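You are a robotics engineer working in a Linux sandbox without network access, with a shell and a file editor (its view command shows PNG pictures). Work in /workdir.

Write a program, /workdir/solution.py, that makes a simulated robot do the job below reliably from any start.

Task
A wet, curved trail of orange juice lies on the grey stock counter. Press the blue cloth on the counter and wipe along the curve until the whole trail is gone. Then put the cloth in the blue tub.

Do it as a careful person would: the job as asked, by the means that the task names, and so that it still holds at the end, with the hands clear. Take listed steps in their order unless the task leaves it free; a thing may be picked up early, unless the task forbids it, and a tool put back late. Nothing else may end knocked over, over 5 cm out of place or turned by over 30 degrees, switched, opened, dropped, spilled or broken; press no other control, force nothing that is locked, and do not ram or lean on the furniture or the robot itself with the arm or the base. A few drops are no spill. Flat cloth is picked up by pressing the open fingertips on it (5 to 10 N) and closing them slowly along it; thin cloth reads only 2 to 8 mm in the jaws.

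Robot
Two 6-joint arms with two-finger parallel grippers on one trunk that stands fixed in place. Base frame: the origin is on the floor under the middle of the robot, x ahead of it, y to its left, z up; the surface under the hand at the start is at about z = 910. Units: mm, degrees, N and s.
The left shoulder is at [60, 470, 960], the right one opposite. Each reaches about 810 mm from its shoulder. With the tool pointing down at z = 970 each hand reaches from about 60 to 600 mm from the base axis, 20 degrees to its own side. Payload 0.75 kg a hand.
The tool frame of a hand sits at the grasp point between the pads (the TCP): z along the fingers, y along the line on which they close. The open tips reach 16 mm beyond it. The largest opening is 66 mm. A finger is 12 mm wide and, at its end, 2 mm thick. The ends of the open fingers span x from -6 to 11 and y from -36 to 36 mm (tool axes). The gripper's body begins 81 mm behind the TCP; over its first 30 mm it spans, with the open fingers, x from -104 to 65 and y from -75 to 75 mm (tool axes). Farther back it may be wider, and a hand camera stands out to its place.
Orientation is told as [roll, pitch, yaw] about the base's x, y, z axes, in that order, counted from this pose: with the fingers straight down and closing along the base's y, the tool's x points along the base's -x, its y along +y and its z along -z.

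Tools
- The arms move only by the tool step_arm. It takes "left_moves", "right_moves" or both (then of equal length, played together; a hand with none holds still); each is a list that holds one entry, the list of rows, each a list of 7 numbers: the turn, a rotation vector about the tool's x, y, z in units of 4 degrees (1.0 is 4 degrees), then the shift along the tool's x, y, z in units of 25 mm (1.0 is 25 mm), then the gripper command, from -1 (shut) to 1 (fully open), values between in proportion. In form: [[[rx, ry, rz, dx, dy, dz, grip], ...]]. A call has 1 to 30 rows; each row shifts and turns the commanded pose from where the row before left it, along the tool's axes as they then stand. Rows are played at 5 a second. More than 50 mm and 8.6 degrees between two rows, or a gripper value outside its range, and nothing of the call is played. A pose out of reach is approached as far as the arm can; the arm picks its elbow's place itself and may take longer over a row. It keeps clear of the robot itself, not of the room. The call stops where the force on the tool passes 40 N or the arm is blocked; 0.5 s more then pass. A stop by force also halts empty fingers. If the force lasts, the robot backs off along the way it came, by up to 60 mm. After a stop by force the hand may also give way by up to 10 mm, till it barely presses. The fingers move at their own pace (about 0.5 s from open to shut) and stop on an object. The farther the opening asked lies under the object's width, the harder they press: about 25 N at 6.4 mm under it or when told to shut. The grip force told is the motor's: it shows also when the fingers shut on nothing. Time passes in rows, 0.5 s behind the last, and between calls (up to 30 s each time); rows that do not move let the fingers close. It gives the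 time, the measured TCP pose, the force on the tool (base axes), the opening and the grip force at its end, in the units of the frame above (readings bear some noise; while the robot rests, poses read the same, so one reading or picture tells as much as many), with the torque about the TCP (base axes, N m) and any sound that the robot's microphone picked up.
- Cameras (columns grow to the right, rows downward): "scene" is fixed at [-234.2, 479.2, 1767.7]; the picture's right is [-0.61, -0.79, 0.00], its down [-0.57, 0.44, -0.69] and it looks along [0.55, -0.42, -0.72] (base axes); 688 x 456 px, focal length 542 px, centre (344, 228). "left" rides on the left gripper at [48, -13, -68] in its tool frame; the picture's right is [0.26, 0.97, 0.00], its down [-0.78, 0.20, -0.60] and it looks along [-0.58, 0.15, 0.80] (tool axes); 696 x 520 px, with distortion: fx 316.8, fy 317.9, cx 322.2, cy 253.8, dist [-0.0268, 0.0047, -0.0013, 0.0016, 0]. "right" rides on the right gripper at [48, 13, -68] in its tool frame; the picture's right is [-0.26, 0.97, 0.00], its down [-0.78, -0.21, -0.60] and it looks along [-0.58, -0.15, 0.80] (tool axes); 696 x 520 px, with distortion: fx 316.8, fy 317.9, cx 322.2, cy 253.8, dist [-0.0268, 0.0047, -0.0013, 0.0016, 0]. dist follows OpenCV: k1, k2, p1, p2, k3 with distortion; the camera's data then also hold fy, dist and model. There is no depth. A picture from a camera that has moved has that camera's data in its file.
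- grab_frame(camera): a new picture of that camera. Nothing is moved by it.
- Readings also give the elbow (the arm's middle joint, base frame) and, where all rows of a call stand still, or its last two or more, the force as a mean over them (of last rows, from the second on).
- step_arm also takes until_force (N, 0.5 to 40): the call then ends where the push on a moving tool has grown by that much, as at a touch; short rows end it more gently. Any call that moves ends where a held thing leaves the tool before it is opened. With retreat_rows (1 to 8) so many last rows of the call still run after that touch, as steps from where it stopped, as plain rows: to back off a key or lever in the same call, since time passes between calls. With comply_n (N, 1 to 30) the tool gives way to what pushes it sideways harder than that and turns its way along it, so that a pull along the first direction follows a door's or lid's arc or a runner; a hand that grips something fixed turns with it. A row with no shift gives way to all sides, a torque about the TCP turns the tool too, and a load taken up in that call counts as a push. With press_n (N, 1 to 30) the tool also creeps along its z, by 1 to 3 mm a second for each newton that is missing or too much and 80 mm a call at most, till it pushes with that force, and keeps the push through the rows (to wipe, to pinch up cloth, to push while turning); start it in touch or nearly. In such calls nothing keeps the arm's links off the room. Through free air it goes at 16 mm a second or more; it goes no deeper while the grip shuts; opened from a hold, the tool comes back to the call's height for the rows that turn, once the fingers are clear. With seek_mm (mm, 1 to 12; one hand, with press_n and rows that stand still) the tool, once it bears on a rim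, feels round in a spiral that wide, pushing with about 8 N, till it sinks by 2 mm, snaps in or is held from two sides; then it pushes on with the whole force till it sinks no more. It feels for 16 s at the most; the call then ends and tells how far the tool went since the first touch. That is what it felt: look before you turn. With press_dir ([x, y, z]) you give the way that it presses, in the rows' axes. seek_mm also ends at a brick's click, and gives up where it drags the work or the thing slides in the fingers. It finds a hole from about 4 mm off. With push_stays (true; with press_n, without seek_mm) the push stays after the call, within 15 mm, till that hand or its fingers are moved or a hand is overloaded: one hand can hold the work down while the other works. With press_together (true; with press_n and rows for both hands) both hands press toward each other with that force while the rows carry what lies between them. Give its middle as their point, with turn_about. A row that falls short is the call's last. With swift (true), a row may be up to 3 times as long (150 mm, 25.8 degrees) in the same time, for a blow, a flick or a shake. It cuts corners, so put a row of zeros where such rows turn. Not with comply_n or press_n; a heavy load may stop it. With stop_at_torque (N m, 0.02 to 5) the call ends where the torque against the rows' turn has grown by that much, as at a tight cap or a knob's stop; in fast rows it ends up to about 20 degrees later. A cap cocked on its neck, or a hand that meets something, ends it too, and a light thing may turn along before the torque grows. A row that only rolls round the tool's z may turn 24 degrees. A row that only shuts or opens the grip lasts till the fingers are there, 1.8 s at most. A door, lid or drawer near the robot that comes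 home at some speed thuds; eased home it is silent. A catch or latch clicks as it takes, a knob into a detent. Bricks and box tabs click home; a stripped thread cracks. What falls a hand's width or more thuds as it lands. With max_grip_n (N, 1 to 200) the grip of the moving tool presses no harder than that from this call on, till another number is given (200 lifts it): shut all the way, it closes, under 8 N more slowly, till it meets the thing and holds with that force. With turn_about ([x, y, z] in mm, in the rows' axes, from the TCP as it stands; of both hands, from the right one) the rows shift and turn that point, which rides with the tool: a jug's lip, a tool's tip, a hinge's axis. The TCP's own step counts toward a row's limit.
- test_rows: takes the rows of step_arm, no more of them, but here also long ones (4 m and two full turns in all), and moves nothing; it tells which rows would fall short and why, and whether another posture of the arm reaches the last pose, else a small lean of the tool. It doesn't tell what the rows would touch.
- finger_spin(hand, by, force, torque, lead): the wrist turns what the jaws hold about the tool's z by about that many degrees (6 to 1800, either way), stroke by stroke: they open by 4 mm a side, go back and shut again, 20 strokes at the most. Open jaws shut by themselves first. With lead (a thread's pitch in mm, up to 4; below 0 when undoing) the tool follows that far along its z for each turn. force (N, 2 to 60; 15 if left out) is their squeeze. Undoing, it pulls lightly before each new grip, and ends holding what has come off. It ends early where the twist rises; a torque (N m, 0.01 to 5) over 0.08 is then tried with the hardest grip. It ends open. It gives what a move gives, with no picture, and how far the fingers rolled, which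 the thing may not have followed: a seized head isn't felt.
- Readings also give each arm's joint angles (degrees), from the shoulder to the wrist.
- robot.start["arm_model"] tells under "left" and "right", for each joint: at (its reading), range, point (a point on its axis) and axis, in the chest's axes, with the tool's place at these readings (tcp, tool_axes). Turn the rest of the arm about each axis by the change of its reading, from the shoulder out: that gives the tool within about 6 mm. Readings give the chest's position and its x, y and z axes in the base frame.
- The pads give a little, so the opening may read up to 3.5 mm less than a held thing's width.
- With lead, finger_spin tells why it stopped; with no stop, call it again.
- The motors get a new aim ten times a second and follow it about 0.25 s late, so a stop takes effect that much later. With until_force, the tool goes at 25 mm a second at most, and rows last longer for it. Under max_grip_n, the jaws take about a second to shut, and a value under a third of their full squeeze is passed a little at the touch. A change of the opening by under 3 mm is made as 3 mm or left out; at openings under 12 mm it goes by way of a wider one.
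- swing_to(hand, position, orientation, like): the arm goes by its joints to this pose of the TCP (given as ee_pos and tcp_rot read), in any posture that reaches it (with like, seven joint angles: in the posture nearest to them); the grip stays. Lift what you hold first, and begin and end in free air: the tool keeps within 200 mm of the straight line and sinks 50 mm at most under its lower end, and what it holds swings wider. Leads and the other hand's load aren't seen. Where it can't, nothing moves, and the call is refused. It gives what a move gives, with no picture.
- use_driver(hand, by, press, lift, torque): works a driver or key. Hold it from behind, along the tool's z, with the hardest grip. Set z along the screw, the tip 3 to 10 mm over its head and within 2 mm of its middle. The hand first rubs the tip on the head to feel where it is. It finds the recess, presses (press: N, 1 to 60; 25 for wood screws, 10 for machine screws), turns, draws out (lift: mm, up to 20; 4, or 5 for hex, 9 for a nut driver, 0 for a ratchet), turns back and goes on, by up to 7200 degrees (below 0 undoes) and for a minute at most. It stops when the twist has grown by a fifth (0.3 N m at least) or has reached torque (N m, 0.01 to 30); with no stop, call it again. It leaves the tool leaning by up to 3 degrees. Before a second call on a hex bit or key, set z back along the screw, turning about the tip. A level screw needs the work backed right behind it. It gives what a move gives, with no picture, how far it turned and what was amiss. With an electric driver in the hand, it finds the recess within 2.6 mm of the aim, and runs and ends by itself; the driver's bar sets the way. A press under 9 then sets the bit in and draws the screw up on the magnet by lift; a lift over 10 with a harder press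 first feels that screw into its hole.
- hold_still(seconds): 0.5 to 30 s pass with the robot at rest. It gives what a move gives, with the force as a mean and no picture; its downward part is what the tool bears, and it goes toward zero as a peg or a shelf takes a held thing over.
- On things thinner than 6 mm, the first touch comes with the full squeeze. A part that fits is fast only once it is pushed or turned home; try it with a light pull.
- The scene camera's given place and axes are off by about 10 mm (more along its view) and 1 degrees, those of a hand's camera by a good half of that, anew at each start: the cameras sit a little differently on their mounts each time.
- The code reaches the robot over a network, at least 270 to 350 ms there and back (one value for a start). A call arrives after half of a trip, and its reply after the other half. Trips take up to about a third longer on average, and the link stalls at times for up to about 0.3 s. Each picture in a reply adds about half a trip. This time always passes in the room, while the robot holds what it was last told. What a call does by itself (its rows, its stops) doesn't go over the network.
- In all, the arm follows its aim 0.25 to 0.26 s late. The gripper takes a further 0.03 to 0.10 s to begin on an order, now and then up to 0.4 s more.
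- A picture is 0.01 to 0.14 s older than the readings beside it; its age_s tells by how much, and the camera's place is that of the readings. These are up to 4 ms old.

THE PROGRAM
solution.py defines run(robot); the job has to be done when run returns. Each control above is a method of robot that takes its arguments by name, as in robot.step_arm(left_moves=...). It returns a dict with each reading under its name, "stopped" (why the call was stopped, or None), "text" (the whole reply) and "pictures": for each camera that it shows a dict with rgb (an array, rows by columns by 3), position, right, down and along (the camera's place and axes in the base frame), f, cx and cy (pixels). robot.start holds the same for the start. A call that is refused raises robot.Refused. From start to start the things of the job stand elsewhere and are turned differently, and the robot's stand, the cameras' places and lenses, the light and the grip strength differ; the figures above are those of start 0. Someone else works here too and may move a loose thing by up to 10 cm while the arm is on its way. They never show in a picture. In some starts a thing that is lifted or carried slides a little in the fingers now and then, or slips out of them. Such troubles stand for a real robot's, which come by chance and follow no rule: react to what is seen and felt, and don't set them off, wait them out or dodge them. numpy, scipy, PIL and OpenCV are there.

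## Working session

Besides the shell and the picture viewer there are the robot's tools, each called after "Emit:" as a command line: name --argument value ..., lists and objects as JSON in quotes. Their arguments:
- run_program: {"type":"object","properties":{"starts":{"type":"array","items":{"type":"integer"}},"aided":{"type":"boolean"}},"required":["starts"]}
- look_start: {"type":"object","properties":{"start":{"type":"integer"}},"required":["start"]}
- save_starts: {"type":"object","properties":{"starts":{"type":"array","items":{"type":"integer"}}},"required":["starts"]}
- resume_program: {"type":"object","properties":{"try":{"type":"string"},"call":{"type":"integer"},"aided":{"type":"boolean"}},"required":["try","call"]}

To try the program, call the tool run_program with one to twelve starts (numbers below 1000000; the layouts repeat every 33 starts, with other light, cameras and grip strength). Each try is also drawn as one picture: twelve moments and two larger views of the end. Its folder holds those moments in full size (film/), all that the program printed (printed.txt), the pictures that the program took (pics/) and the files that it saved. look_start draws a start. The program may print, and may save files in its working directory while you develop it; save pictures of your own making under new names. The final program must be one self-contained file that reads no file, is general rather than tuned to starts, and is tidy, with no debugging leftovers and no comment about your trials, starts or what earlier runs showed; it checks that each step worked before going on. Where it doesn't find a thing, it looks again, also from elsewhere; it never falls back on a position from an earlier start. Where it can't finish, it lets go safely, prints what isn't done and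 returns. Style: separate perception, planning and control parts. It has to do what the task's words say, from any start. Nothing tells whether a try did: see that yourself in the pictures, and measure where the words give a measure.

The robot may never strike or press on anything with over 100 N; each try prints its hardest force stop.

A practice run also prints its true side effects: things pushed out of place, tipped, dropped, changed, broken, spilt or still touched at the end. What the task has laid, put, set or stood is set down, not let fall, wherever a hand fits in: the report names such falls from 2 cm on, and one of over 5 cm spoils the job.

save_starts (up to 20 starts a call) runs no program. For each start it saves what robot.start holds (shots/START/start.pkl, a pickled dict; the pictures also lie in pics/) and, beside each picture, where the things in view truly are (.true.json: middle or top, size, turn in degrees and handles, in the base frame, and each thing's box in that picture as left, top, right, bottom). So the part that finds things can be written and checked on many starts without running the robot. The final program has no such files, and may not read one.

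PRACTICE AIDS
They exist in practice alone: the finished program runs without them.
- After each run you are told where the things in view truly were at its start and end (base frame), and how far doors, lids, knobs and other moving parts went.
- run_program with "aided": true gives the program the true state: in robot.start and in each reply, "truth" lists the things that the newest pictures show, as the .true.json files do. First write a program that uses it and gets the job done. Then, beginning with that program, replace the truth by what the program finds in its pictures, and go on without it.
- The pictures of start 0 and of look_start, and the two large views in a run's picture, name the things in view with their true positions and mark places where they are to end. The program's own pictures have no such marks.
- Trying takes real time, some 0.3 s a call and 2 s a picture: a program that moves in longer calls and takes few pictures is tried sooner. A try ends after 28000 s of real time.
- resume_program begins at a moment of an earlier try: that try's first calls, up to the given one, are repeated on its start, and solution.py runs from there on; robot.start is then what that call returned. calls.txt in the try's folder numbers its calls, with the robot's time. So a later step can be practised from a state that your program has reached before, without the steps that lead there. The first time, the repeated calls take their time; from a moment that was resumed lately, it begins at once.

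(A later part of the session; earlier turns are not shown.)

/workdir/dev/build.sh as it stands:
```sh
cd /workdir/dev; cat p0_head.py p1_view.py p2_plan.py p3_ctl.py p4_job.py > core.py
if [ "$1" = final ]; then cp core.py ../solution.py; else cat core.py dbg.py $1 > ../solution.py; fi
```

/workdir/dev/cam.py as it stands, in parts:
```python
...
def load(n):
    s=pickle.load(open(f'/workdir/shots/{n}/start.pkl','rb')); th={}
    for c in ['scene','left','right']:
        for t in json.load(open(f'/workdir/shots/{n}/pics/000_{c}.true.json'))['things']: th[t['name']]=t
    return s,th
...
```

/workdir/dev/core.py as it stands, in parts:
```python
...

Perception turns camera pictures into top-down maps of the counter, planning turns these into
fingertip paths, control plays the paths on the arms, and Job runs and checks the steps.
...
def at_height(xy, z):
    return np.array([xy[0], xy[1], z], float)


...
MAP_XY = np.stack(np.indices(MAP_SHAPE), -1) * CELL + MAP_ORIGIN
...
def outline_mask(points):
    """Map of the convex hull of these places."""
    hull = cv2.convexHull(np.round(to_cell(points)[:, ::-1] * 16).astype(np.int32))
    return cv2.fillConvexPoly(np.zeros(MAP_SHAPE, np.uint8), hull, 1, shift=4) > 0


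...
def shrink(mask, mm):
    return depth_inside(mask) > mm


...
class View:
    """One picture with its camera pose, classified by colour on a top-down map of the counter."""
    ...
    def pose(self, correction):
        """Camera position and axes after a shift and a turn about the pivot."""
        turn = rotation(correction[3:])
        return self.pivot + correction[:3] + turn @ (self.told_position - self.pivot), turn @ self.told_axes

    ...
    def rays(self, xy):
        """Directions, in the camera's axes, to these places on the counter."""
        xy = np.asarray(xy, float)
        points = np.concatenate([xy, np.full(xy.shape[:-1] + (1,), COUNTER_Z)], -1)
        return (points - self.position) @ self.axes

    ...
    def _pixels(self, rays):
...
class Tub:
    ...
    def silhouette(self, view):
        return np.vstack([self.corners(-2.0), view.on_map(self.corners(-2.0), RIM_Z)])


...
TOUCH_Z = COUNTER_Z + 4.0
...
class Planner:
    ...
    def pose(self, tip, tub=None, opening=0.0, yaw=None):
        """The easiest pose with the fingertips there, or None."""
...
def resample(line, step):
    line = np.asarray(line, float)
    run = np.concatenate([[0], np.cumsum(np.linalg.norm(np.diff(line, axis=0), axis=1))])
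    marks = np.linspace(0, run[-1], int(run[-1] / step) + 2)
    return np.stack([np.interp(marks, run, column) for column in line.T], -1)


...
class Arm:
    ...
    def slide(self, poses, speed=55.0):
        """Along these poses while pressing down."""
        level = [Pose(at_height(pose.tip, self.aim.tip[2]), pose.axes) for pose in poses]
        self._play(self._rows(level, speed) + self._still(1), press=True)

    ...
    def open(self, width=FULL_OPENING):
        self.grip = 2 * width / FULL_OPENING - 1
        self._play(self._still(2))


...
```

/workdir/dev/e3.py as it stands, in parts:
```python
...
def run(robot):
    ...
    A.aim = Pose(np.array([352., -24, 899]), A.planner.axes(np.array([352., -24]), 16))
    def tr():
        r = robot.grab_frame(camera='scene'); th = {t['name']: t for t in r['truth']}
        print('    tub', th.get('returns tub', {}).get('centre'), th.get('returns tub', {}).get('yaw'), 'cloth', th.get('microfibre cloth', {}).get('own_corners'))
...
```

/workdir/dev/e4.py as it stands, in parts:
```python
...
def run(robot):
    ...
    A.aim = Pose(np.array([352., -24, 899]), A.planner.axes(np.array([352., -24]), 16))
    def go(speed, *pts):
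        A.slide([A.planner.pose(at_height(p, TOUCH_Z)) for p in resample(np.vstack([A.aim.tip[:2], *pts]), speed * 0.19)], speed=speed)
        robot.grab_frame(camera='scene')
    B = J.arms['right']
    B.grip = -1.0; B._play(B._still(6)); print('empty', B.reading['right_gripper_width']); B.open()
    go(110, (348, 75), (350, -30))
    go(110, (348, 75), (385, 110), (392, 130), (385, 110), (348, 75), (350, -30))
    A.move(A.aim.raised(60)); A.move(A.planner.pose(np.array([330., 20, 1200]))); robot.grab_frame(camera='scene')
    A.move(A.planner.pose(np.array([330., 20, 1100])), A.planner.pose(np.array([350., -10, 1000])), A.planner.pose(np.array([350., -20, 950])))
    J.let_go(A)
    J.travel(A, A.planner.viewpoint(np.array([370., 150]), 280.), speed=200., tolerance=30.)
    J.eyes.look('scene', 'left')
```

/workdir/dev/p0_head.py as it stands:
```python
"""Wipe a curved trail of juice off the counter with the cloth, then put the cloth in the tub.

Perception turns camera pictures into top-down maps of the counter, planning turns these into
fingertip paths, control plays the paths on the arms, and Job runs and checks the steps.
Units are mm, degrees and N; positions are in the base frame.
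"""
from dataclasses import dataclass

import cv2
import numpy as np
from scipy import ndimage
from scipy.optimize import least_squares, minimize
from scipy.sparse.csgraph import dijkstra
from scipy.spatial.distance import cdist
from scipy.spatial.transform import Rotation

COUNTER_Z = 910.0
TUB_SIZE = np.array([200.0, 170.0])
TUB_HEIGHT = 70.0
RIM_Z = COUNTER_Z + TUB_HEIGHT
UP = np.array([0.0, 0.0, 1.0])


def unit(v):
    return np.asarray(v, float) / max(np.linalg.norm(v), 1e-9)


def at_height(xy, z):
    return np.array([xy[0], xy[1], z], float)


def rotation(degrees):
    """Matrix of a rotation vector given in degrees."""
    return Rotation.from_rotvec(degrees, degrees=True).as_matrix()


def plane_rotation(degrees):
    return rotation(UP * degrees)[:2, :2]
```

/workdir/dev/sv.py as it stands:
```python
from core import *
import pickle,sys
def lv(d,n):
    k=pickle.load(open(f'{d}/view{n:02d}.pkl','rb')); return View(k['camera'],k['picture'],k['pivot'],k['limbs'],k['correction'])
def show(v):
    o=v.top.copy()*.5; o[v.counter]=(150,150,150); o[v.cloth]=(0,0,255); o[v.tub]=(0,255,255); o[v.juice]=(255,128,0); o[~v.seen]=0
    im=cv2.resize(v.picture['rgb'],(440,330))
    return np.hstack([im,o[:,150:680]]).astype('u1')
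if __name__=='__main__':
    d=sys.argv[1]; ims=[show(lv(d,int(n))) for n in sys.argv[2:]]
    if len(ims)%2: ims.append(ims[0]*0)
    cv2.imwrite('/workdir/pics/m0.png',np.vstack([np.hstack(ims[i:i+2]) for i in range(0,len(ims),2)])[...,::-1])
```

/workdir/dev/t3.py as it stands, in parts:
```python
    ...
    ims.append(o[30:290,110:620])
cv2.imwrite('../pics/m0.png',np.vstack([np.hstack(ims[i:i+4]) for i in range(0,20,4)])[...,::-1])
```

Emit:
resume_program --try "004_start5" --call 13

```text
start 5: the program crashed; ended at 34 s after 3 calls; force stops 0; side effects: cloth is still touched; cloth was laid on the spill, not wiped over it; picture: runs/007_start5/film.png
truly, at the start (base frame, mm): microfibre cloth middle [401.0, -121.0, 913.0], its own corners [[248.0, 20.0, 913.0], [260.0, -264.0, 913.0], [546.0, -257.0, 913.0], [534.0, 27.0, 915.0]], 100% lying open; returns tub middle [410.0, 321.0, 945.0], turned -77.0 degrees; measuring jug middle [640.0, -180.0, 982.0], turned 110.0 degrees
truly, at the end (base frame, mm): microfibre cloth middle [400.0, -118.0, 914.0], its own corners [[277.0, 33.0, 914.0], [258.0, -247.0, 913.0], [544.0, -252.0, 913.0], [505.0, 28.0, 915.0]], 91% lying open; returns tub middle [410.0, 321.0, 945.0], turned -77.0 degrees; ink pad middle [670.0, 80.0, 918.0], turned -90.0 degrees; measuring jug middle [640.0, -180.0, 982.0], turned 110.0 degrees; lid middle [680.0, -400.0, 1149.0], turned -100.0 degrees; cleaner bottle middle [680.0, -400.0, 1034.0], turned -100.0 degrees
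  t=34 r n=6   tip=[ 301. -472. 1147.] aim=[ 301. -472. 1147.] tilt=1 F=[11. -1. 10.] w=0.0
Traceback (most recent call last):
  File "solution.py", line 949, in run
    B.grip = -1.0; B._play(B._still(6)); print('empty', B.reading['right_gripper_width']); B.open()
                   ~~~~~~~^^^^^^^^^^^^^
  File "solution.py", line 914, in _play
    try: _op(self, rows, press)
         ~~~^^^^^^^^^^^^^^^^^^^
  File "solution.py", line 643, in _play
    raise Setback(f"{self.side} arm: {trouble}")
<run_path>.Setback: right arm: the cloth slipped out
```

```bash
cd /workdir/dev; sed -i '/B.grip = -1.0/d' e4.py; sh build.sh e4.py
```

```text
(no output)
```

Emit:
resume_program --try "004_start5" --call 13

```text
start 5: the program ran to its end; ended at 65 s after 19 calls; force stops 0; side effects: none; picture: runs/008_start5/film.png
truly, at the start (base frame, mm): microfibre cloth middle [401.0, -121.0, 913.0], its own corners [[248.0, 20.0, 913.0], [260.0, -264.0, 913.0], [546.0, -257.0, 913.0], [534.0, 27.0, 915.0]], 100% lying open; returns tub middle [410.0, 321.0, 945.0], turned -77.0 degrees; measuring jug middle [640.0, -180.0, 982.0], turned 110.0 degrees
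truly, at the end (base frame, mm): microfibre cloth middle [352.0, -4.0, 937.0], its own corners [[310.0, 63.0, 931.0], [284.0, 12.0, 913.0], [373.0, 37.0, 913.0], [336.0, -31.0, 921.0]], 20% lying open; returns tub middle [410.0, 321.0, 945.0], turned -77.0 degrees; lid middle [680.0, -400.0, 1149.0], turned -100.0 degrees; ink pad middle [670.0, 80.0, 918.0], turned -90.0 degrees; cleaner bottle middle [680.0, -400.0, 1034.0], turned -100.0 degrees; tape dispenser middle [670.0, 300.0, 946.0], turned -96.0 degrees
  t=35 l n=13 P tip=[356. -28. 911.] aim=[350. -30. 899.] tilt=18 F=[-9. 19. 11.] w=6.2
  t=40 l n=19 P tip=[359. -27. 912.] aim=[350. -30. 900.] tilt=18 F=[-8. 20. 11.] w=4.2
  t=42 l n=3   tip=[350. -27. 941.] aim=[350. -30. 960.] tilt=15 F=[-8. 15. -9.] w=4.2
  t=43 l n=2   tip=[351. -30. 961.] aim=[350. -30. 960.] tilt=15 F=[-12.  21.  -8.] w=4.2
  t=46 l n=10   tip=[ 331.   13. 1184.] aim=[ 330.   20. 1200.] tilt=42 F=[ 1. -3. -7.] w=4.2
  t=47 l n=2   tip=[ 331.   18. 1200.] aim=[ 330.   20. 1200.] tilt=42 F=[ -2.   2. -12.] w=4.2
  t=51 l n=11   tip=[351. -18. 974.] aim=[350. -20. 950.] tilt=19 F=[ 3. -4.  8.] w=4.2
  t=52 l n=3   tip=[350. -19. 956.] aim=[350. -20. 950.] tilt=19 F=[ 4. -5.  8.] w=4.2
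  t=55 l n=2   tip=[350. -19. 956.] aim=[350. -20. 950.] tilt=19 F=[ 2. -2.  1.] w=30.2
  t=57 l n=7   tip=[ 349.  -20. 1033.] aim=[ 350.  -20. 1050.] tilt=26 F=[ 13. -24.   7.] w=30.2
  t=60 l n=2   tip=[ 349.  -20. 1033.] aim=[ 350.  -20. 1050.] tilt=26 F=[ 3. -4.  2.] w=66.0
  t=63 l n=14   tip=[ 325.  145. 1092.] aim=[ 325.  146. 1107.] tilt=2 F=[ 2. -3. -7.] w=66.0
  look 2 [('scene', array([0., 0., 0., 0., 0., 0.])), ('left', array([0., 0., 0., 0., 0., 0.]))]
```

```bash
cd /workdir; ls runs/008_start5/pics; cat > dev/oo.py <<'E'
import cv2,numpy as np,sys,glob
fs=sum([sorted(glob.glob(a)) for a in sys.argv[1:]],[])
def crop(a,f): return cv2.resize(a[200:440,260:500] if 'scene' in f else a[:, 88:608],(460,460),interpolation=cv2.INTER_CUBIC)
ims=[crop(cv2.imread(f),f) for f in fs]
def oo(f):
    a=np.log(cv2.GaussianBlur(cv2.imread(f).astype('f4'),(0,0),1.5)+4); o=a[...,2]-a[...,0]; o=crop(o,f); o-=np.median(o[a.shape[0]*0:][crop(a[...,1],f)>4.5])
    return cv2.applyColorMap(np.clip(128+o*500,0,255).astype('u1'),cv2.COLORMAP_JET)
cv2.imwrite('/workdir/pics/m0.png',np.vstack([np.hstack(ims),np.hstack([oo(f) for f in fs])]))
E
python3 dev/oo.py $(ls runs/008_start5/pics/*scene.png | head -3) $(ls runs/008_start5/pics/*left.png | tail -1)
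```

```text
020_left.json
020_left.png
021_right.json
021_right.png
023_scene.json
023_scene.png
025_scene.json
025_scene.png
031_scene.json
031_scene.png
040_scene.json
040_scene.png
041_left.json
041_left.png
```

View /workdir/pics/m0.png

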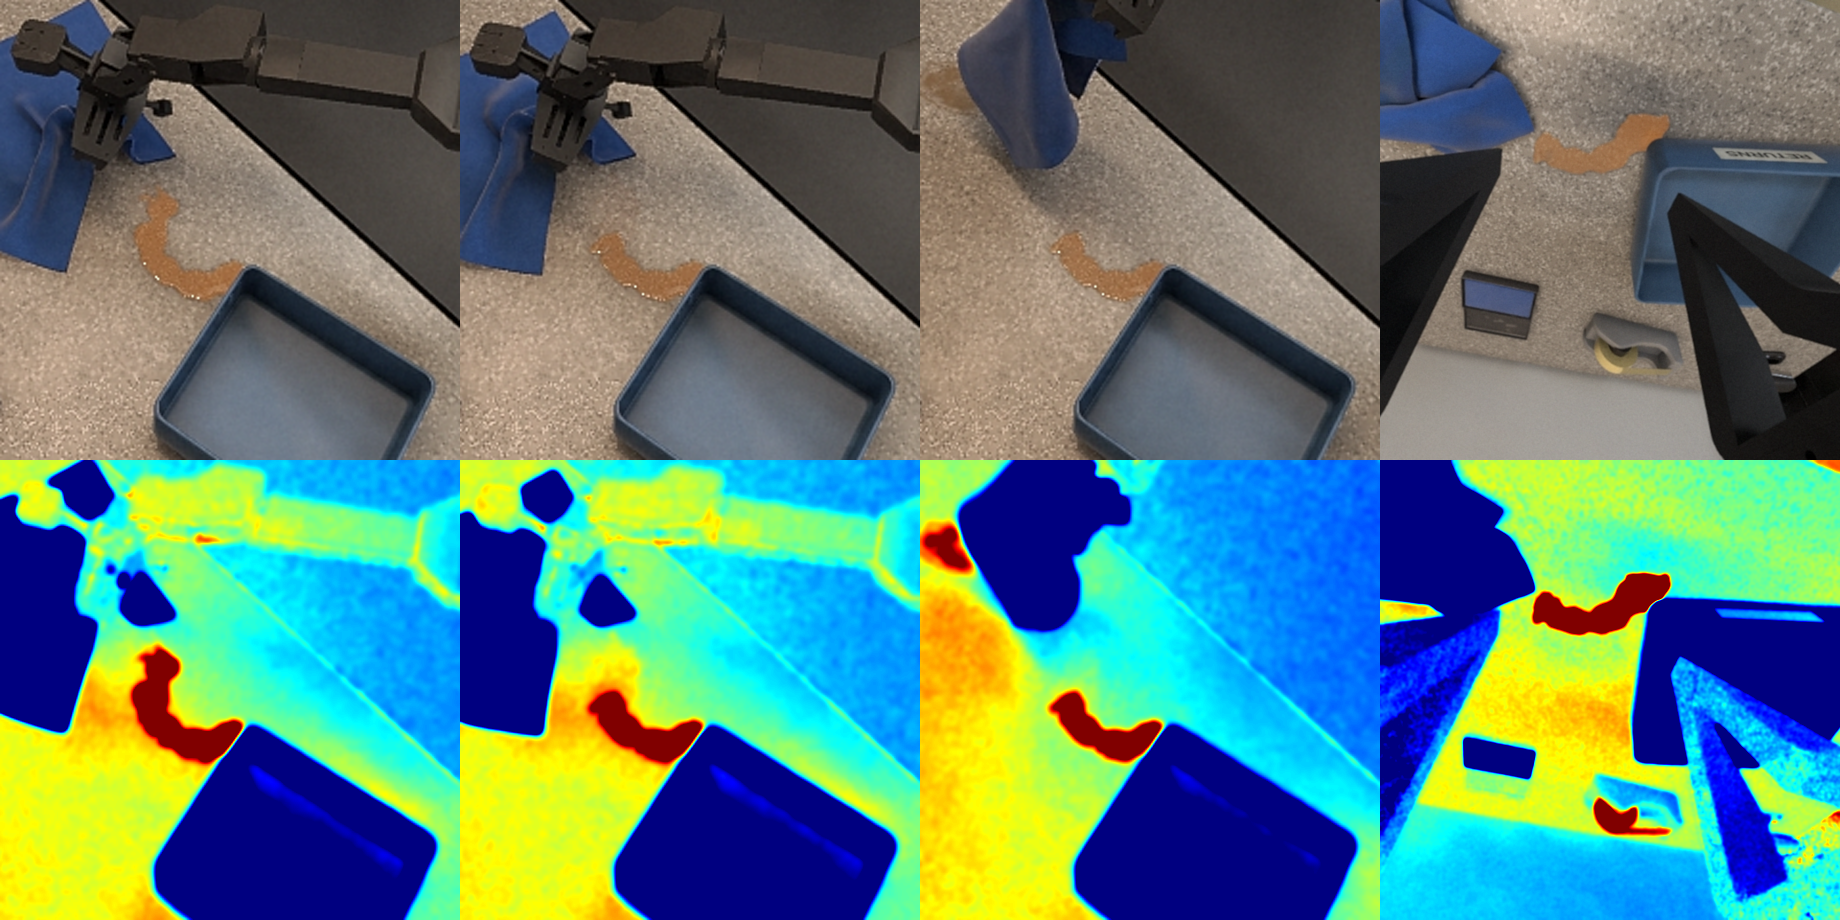

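```bash
cd /workdir/dev; python3 - <<'E'
s=open('e3.py').read()
head=s[:s.index("    def tr():")]
body='''    def go(speed, *pts):
        A.slide([A.planner.pose(at_height(p, TOUCH_Z)) for p in resample(np.vstack([A.aim.tip[:2], *pts]), speed * 0.19)], speed=speed)
    def back(*pts):
        go(90, *pts, (350, -10)); robot.grab_frame(camera='scene')
    go(55, (348, 75), (385, 110))
    robot.grab_frame(camera='scene')
    robot.hold_still(seconds=12)
    robot.grab_frame(camera='scene')
    back((348, 75))
    go(55, (348, 75), (385, 110), (392, 145), (380, 170), (350, 170), (380, 170), (350, 170), (380, 170))
    robot.grab_frame(camera='scene')
    back((392, 145), (348, 75))
'''
open('e4.py','w').write(head+body)
E
sh build.sh e4.py
```

```text
(no output)
```

Emit:
resume_program --try "004_start5" --call 13

```text
start 5: the program ran to its end; ended at 65 s after 13 calls; force stops 0; side effects: cloth is still touched; picture: runs/009_start5/film.png
truly, at the start (base frame, mm): microfibre cloth middle [401.0, -121.0, 913.0], its own corners [[248.0, 20.0, 913.0], [260.0, -264.0, 913.0], [546.0, -257.0, 913.0], [534.0, 27.0, 915.0]], 100% lying open; returns tub middle [410.0, 321.0, 945.0], turned -77.0 degrees; measuring jug middle [640.0, -180.0, 982.0], turned 110.0 degrees
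truly, at the end (base frame, mm): microfibre cloth middle [388.0, -20.0, 921.0], its own corners [[303.0, 66.0, 915.0], [246.0, -111.0, 913.0], [532.0, -106.0, 913.0], [416.0, 125.0, 915.0]], 62% lying open; returns tub middle [410.0, 321.0, 945.0], turned -77.0 degrees; ink pad middle [670.0, 80.0, 918.0], turned -90.0 degrees; measuring jug middle [640.0, -180.0, 982.0], turned 110.0 degrees; lid middle [680.0, -400.0, 1149.0], turned -100.0 degrees; cleaner bottle middle [680.0, -400.0, 1034.0], turned -100.0 degrees
  t=36 l n=16 P tip=[382.  95. 911.] aim=[385. 110. 899.] tilt=2 F=[  5. -13.  13.] w=6.0
  t=52 l n=9 P tip=[360. -13. 911.] aim=[350. -10. 899.] tilt=14 F=[ 0.  4. 14.] w=6.2
  t=61 l n=32 P tip=[379. 159. 912.] aim=[380. 170. 900.] tilt=2 F=[-17.  11.  13.] w=4.2
  t=64 l n=13 P tip=[362. -16. 911.] aim=[350. -10. 899.] tilt=14 F=[ 6. -3. 16.] w=4.2
```

```bash
cd /workdir; ls runs/009_start5/pics; python3 dev/oo.py $(ls runs/009_start5/pics/*scene.png | tail -4)
```

```text
020_left.json
020_left.png
021_right.json
021_right.png
024_scene.json
024_scene.png
027_scene.json
027_scene.png
029_scene.json
029_scene.png
033_scene.json
033_scene.png
035_scene.json
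035_scene.png
```

View /workdir/pics/m0.png

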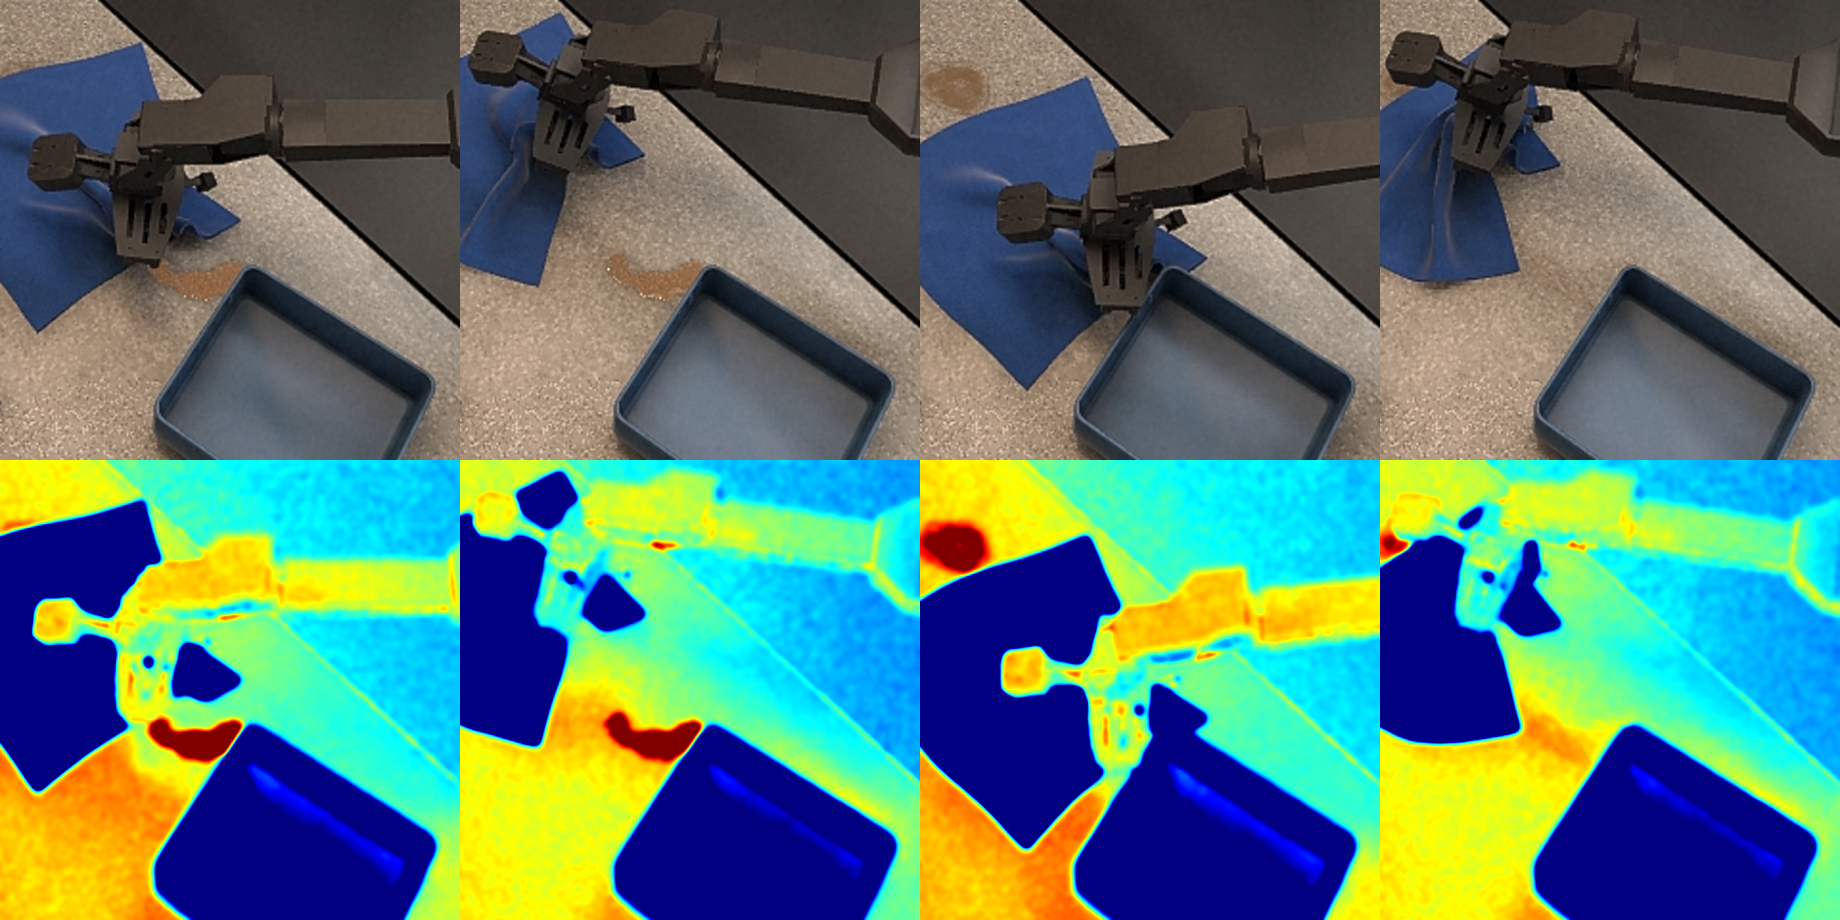

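```bash
cd /workdir/dev; python3 sv.py ../runs/004_start5 7 8 11 12 13 14 25 26 27 28 2>&1 | grep -v -i warn | head; cat ../runs/004_start3/printed.txt | grep -n -E "look|#"
```

```text
4:  look 2 [('scene', array([-5., -9., -9., -1.,  0., -1.])), ('left', array([-4.,  0.,  3.,  4.,  2.,  1.]))]
6:  look 4 [('scene', array([-5., -9., -9., -1.,  0., -1.])), ('left', array([ 1.,  2.,  2.,  4., -1.,  1.]))]
7:# survey: tub (array([498., 441.]), 78) cloth (array([ 401., -121.]), np.float64(81860.0)) trail 4524.0
9:  look 6 [('scene', array([ -3., -10., -12.,  -1.,   0.,  -1.])), ('left', array([ 9., -8., -4.,  3., -2.,  7.]))]
10:# update_tub: tub (array([498., 441.]), 78) cloth (array([ 401., -121.]), np.float64(81860.0)) trail 4524.0
22:  look 8 [('scene', array([ -3., -10., -12.,  -1.,   0.,  -1.])), ('left', array([ 3.,  2.,  1.,  4., -1.,  1.]))]
23:# update_tub: tub (array([498., 441.]), 78) cloth (array([393., 133.]), np.float64(72956.0)) trail 4524.0
24:# locate_cloth: tub (array([498., 441.]), 78) cloth (array([393., 133.]), np.float64(72956.0)) trail 4524.0
26:  look 10 [('scene', array([ -3., -10., -12.,  -1.,   0.,  -1.])), ('left', array([-0.,  4.,  2.,  5., -1.,  0.]))]
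27:# update_tub: tub (array([498., 441.]), 78) cloth (array([393., 133.]), np.float64(72956.0)) trail 4524.0
33:  look 12 [('scene', array([ -3., -10., -12.,  -1.,   0.,  -1.])), ('left', array([-2., -0., -1.,  3.,  2.,  1.]))]
34:# update_tub: tub (array([498., 441.]), 78) cloth None trail 4524.0
41:  look 14 [('scene', array([ -3., -10., -12.,  -1.,   0.,  -1.])), ('left', array([-2., -1.,  3.,  4.,  2.,  1.]))]
42:# update_tub: tub (array([498., 441.]), 78) cloth None trail 4524.0
45:  look 16 [('scene', array([ -3., -10., -12.,  -1.,   0.,  -1.])), ('left', array([ 2.,  2.,  2.,  4., -1.,  1.]))]
```

View /workdir/pics/m0.png

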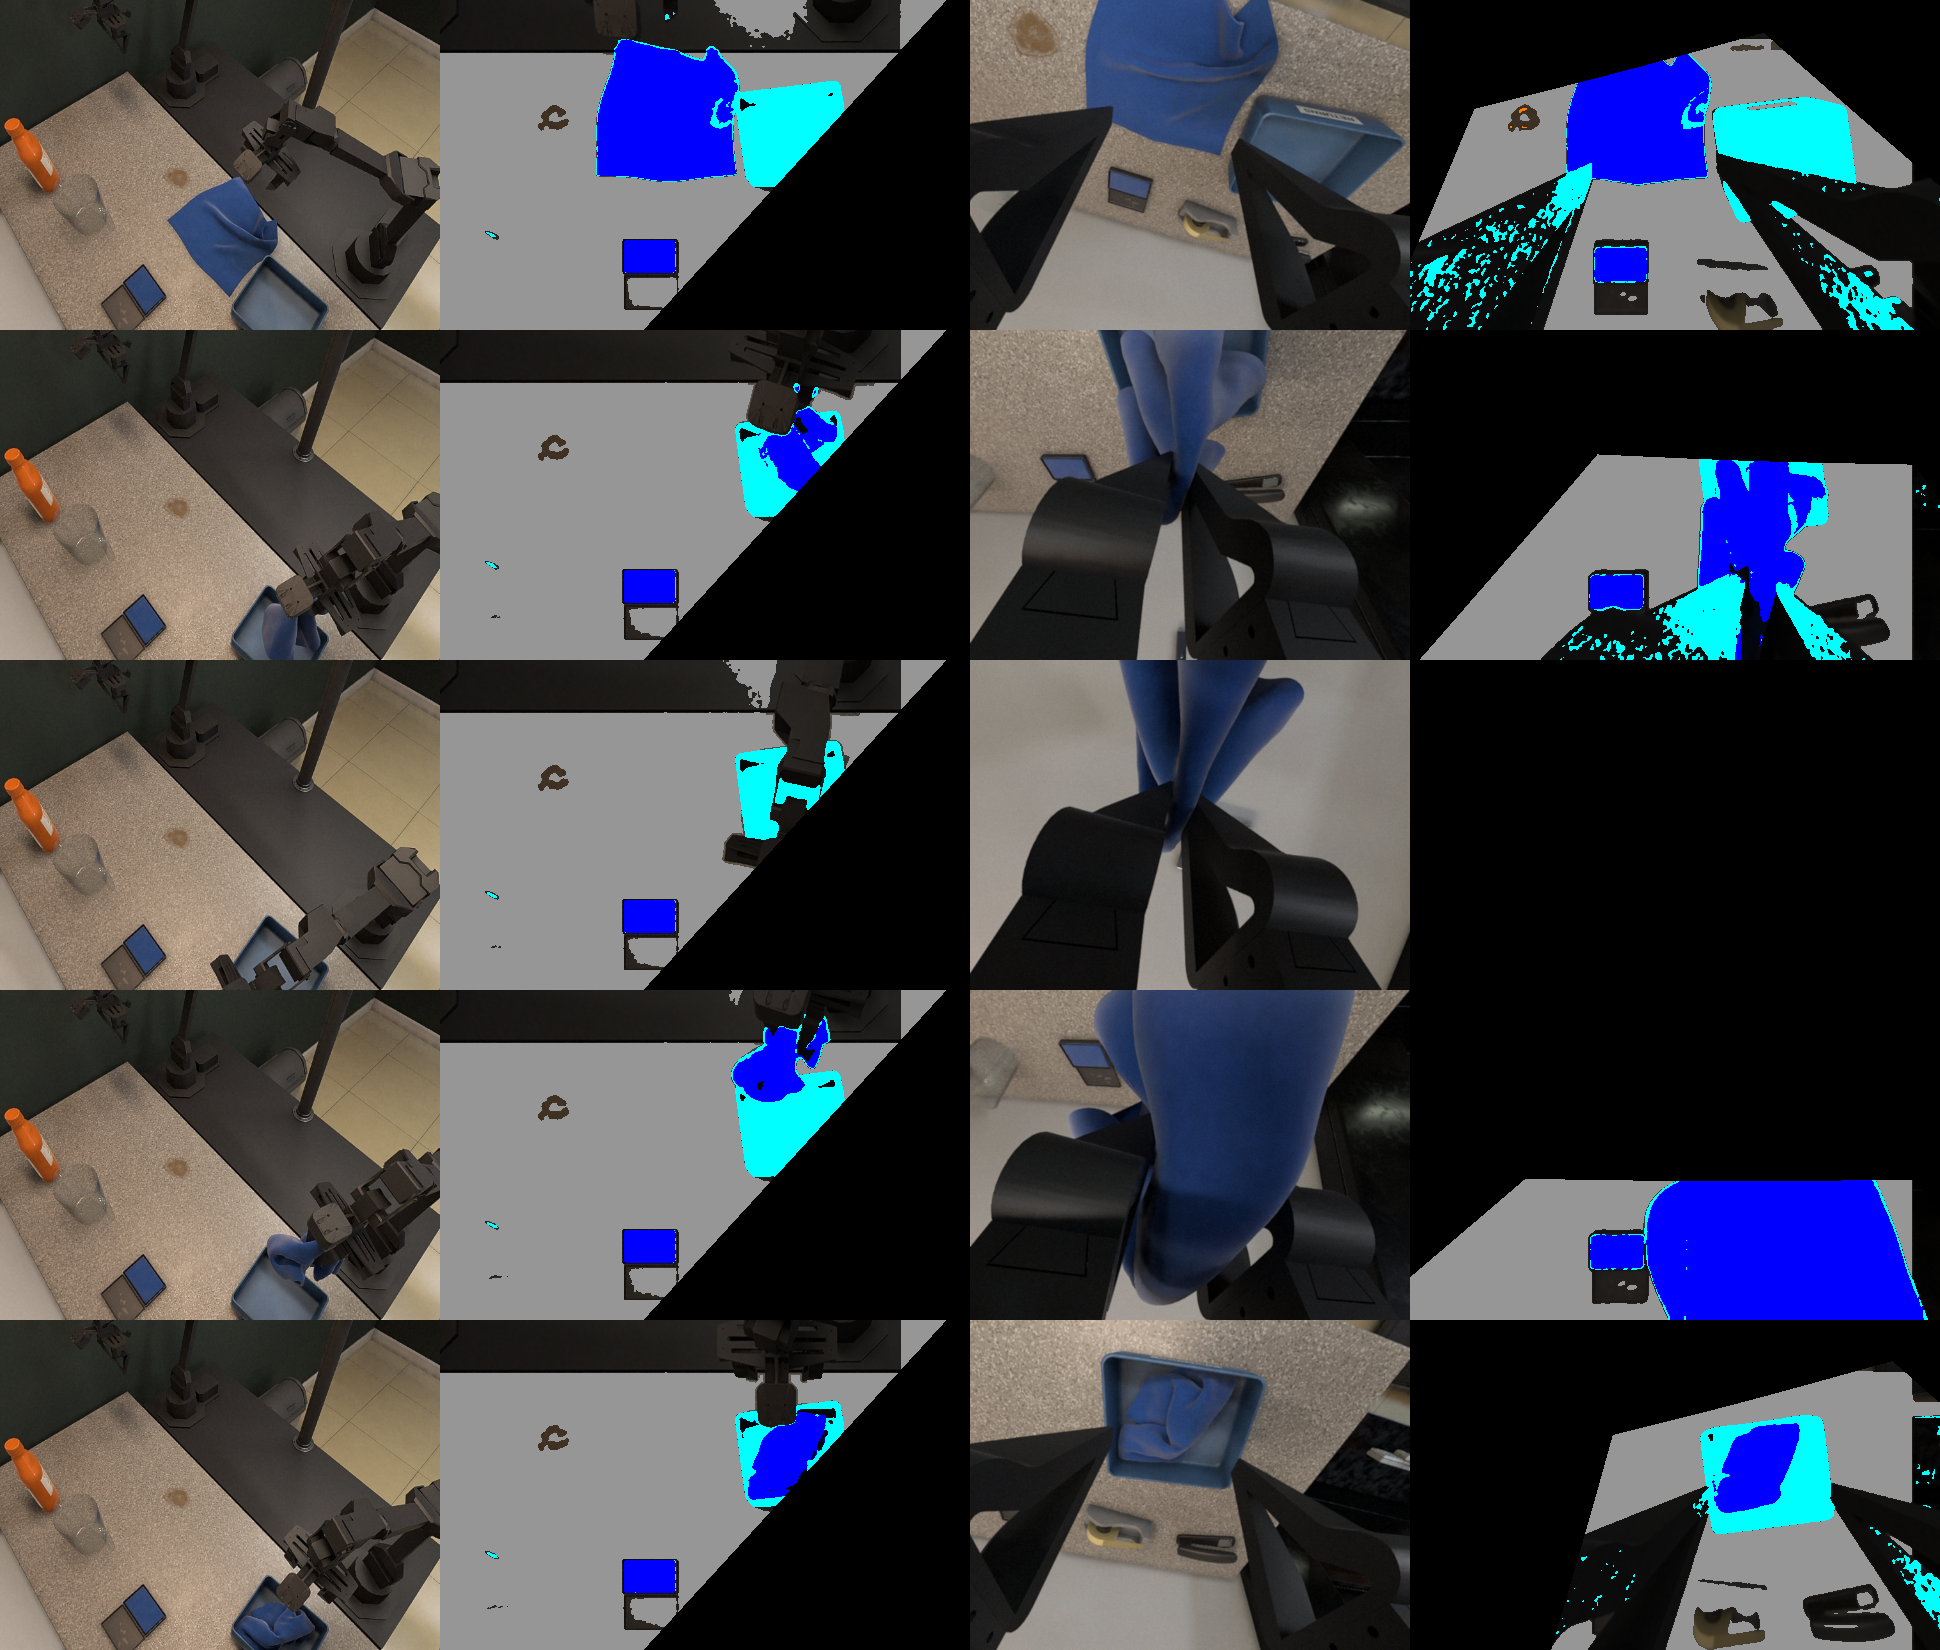

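```bash
cd /workdir/dev; cat > t5.py <<'E'
import warnings; warnings.simplefilter('ignore')
from core import *
import cam, sv
def col(v):
    logs = np.log(cv2.GaussianBlur(v.top, (0, 0), 1.0) + 4)
    colour = np.stack([logs[..., 0] - logs[..., 1], logs[..., 2] - logs[..., 1], logs.mean(-1)], -1)
    grey = v.seen & (np.abs(colour[..., 0] - 0.1) < 0.2) & (np.abs(colour[..., 1] + 0.1) < 0.2)& (colour[..., 2] > 4.2)
    m=np.median(colour[grey], 0); return colour-m, m
np.set_printoptions(precision=2,suppress=True,linewidth=220)
W=np.full((700,1600,3),255,'u1')
def plot(c,mask,colr,off):
    p=c[mask]; p=p[::max(1,len(p)//600)]
    for r,b,l in p: cv2.circle(W,(int(off+600+l*200),int(600-(b-r)*400)),1,colr,-1)
for n in range(20):
    s,th=cam.load(n); t=th.get('returns tub')
    for c in ['scene','left','right']:
        v=View(c,s['pictures'][c]); k,m=col(v)
        if t and c!='right':
            T=Tub(np.array(t['centre'][:2]),t['yaw']); plot(k,shrink(outline_mask(T.silhouette(v)),22)&v.seen&((c=='scene')|v.tub),(255,0,0),0)
        if c!='scene':
            u,w=v._pixels(v.rays(MAP_XY)); rgb=s['pictures'][c]['rgb']
            dark=cv2.erode((cv2.GaussianBlur(rgb,(0,0),2).max(-1)<60).astype('u1'),np.ones((9,9)))
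            f=cv2.remap(dark,u,w,0)>0
            if c=='right': plot(k,f&v.seen&(w>250),(0,0,255),800); print(n,m,np.percentile((k[...,1]-k[...,0])[f&v.seen&(w>250)],[50,95,99.5]))
for d,ns in (('004_start5',[2,4,8,12,28]),('004_start3',[2,4,8,12,14])):
    for n in ns:
        v=sv.lv('../runs/'+d,n); k,m=col(v); u,w=v._pixels(v.rays(MAP_XY))
        T=Tub(np.array([403.,366]),97) if d[-1]=='5' else Tub(np.array([498.,441]),78)
        if n in (2,): plot(k,shrink(outline_mask(T.silhouette(v)),10)&v.seen,(0,160,0),0)
        plot(k,v.seen&(w>330)&(k[...,2]<-.7),(0,160,200),800)
for off in (0,800):
    for l in (-2,-1.5,-1,-.5,0): cv2.line(W,(int(off+600+l*200),0),(int(off+600+l*200),700),(200,200,200)); cv2.putText(W,str(l),(int(off+600+l*200),690),0,.5,(0,0,0))
    for b in (0,.24,.5,.75,1): cv2.line(W,(off,int(600-b*400)),(off+800,int(600-b*400)),(200,200,200)); cv2.putText(W,str(b),(off,int(600-b*400)),0,.5,(0,0,0))
cv2.imwrite('../pics/m0.png',W)
E
python3 t5.py
```

```text
0 [ 0.14 -0.15  4.82] [0.19 0.3  0.32]
1 [ 0.12 -0.14  4.6 ] [0.18 0.34 0.36]
2 [ 0.1  -0.09  4.75] [0.26 0.32 0.33]
3 [ 0.07 -0.08  4.81] [0.17 0.3  0.32]
4 [ 0.1  -0.11  4.84] [0.08 0.3  0.38]
5 [ 0.14 -0.16  4.75] [0.24 0.39 0.42]
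6 [ 0.11 -0.15  4.87] [0.23 0.38 0.42]
7 [ 0.06 -0.11  4.75] [0.27 0.33 0.36]
8 [ 0.16 -0.13  4.76] [0.11 0.32 0.34]
9 [ 0.11 -0.14  4.69] [0.19 0.31 0.34]
10 [ 0.12 -0.12  4.79] [0.2  0.31 0.38]
11 [ 0.12 -0.13  4.76] [0.24 0.38 0.44]
12 [ 0.12 -0.14  4.78] [0.15 0.26 0.28]
13 [ 0.1  -0.09  4.96] [0.21 0.28 0.3 ]
14 [ 0.12 -0.11  4.85] [0.24 0.42 0.46]
15 [ 0.13 -0.12  4.57] [0.16 0.31 0.39]
16 [ 0.15 -0.14  4.7 ] [0.08 0.35 0.39]
17 [ 0.14 -0.13  4.78] [0.22 0.35 0.37]
18 [ 0.16 -0.16  4.83] [0.21 0.35 0.39]
19 [ 0.13 -0.14  4.76] [0.27 0.31 0.32]
```

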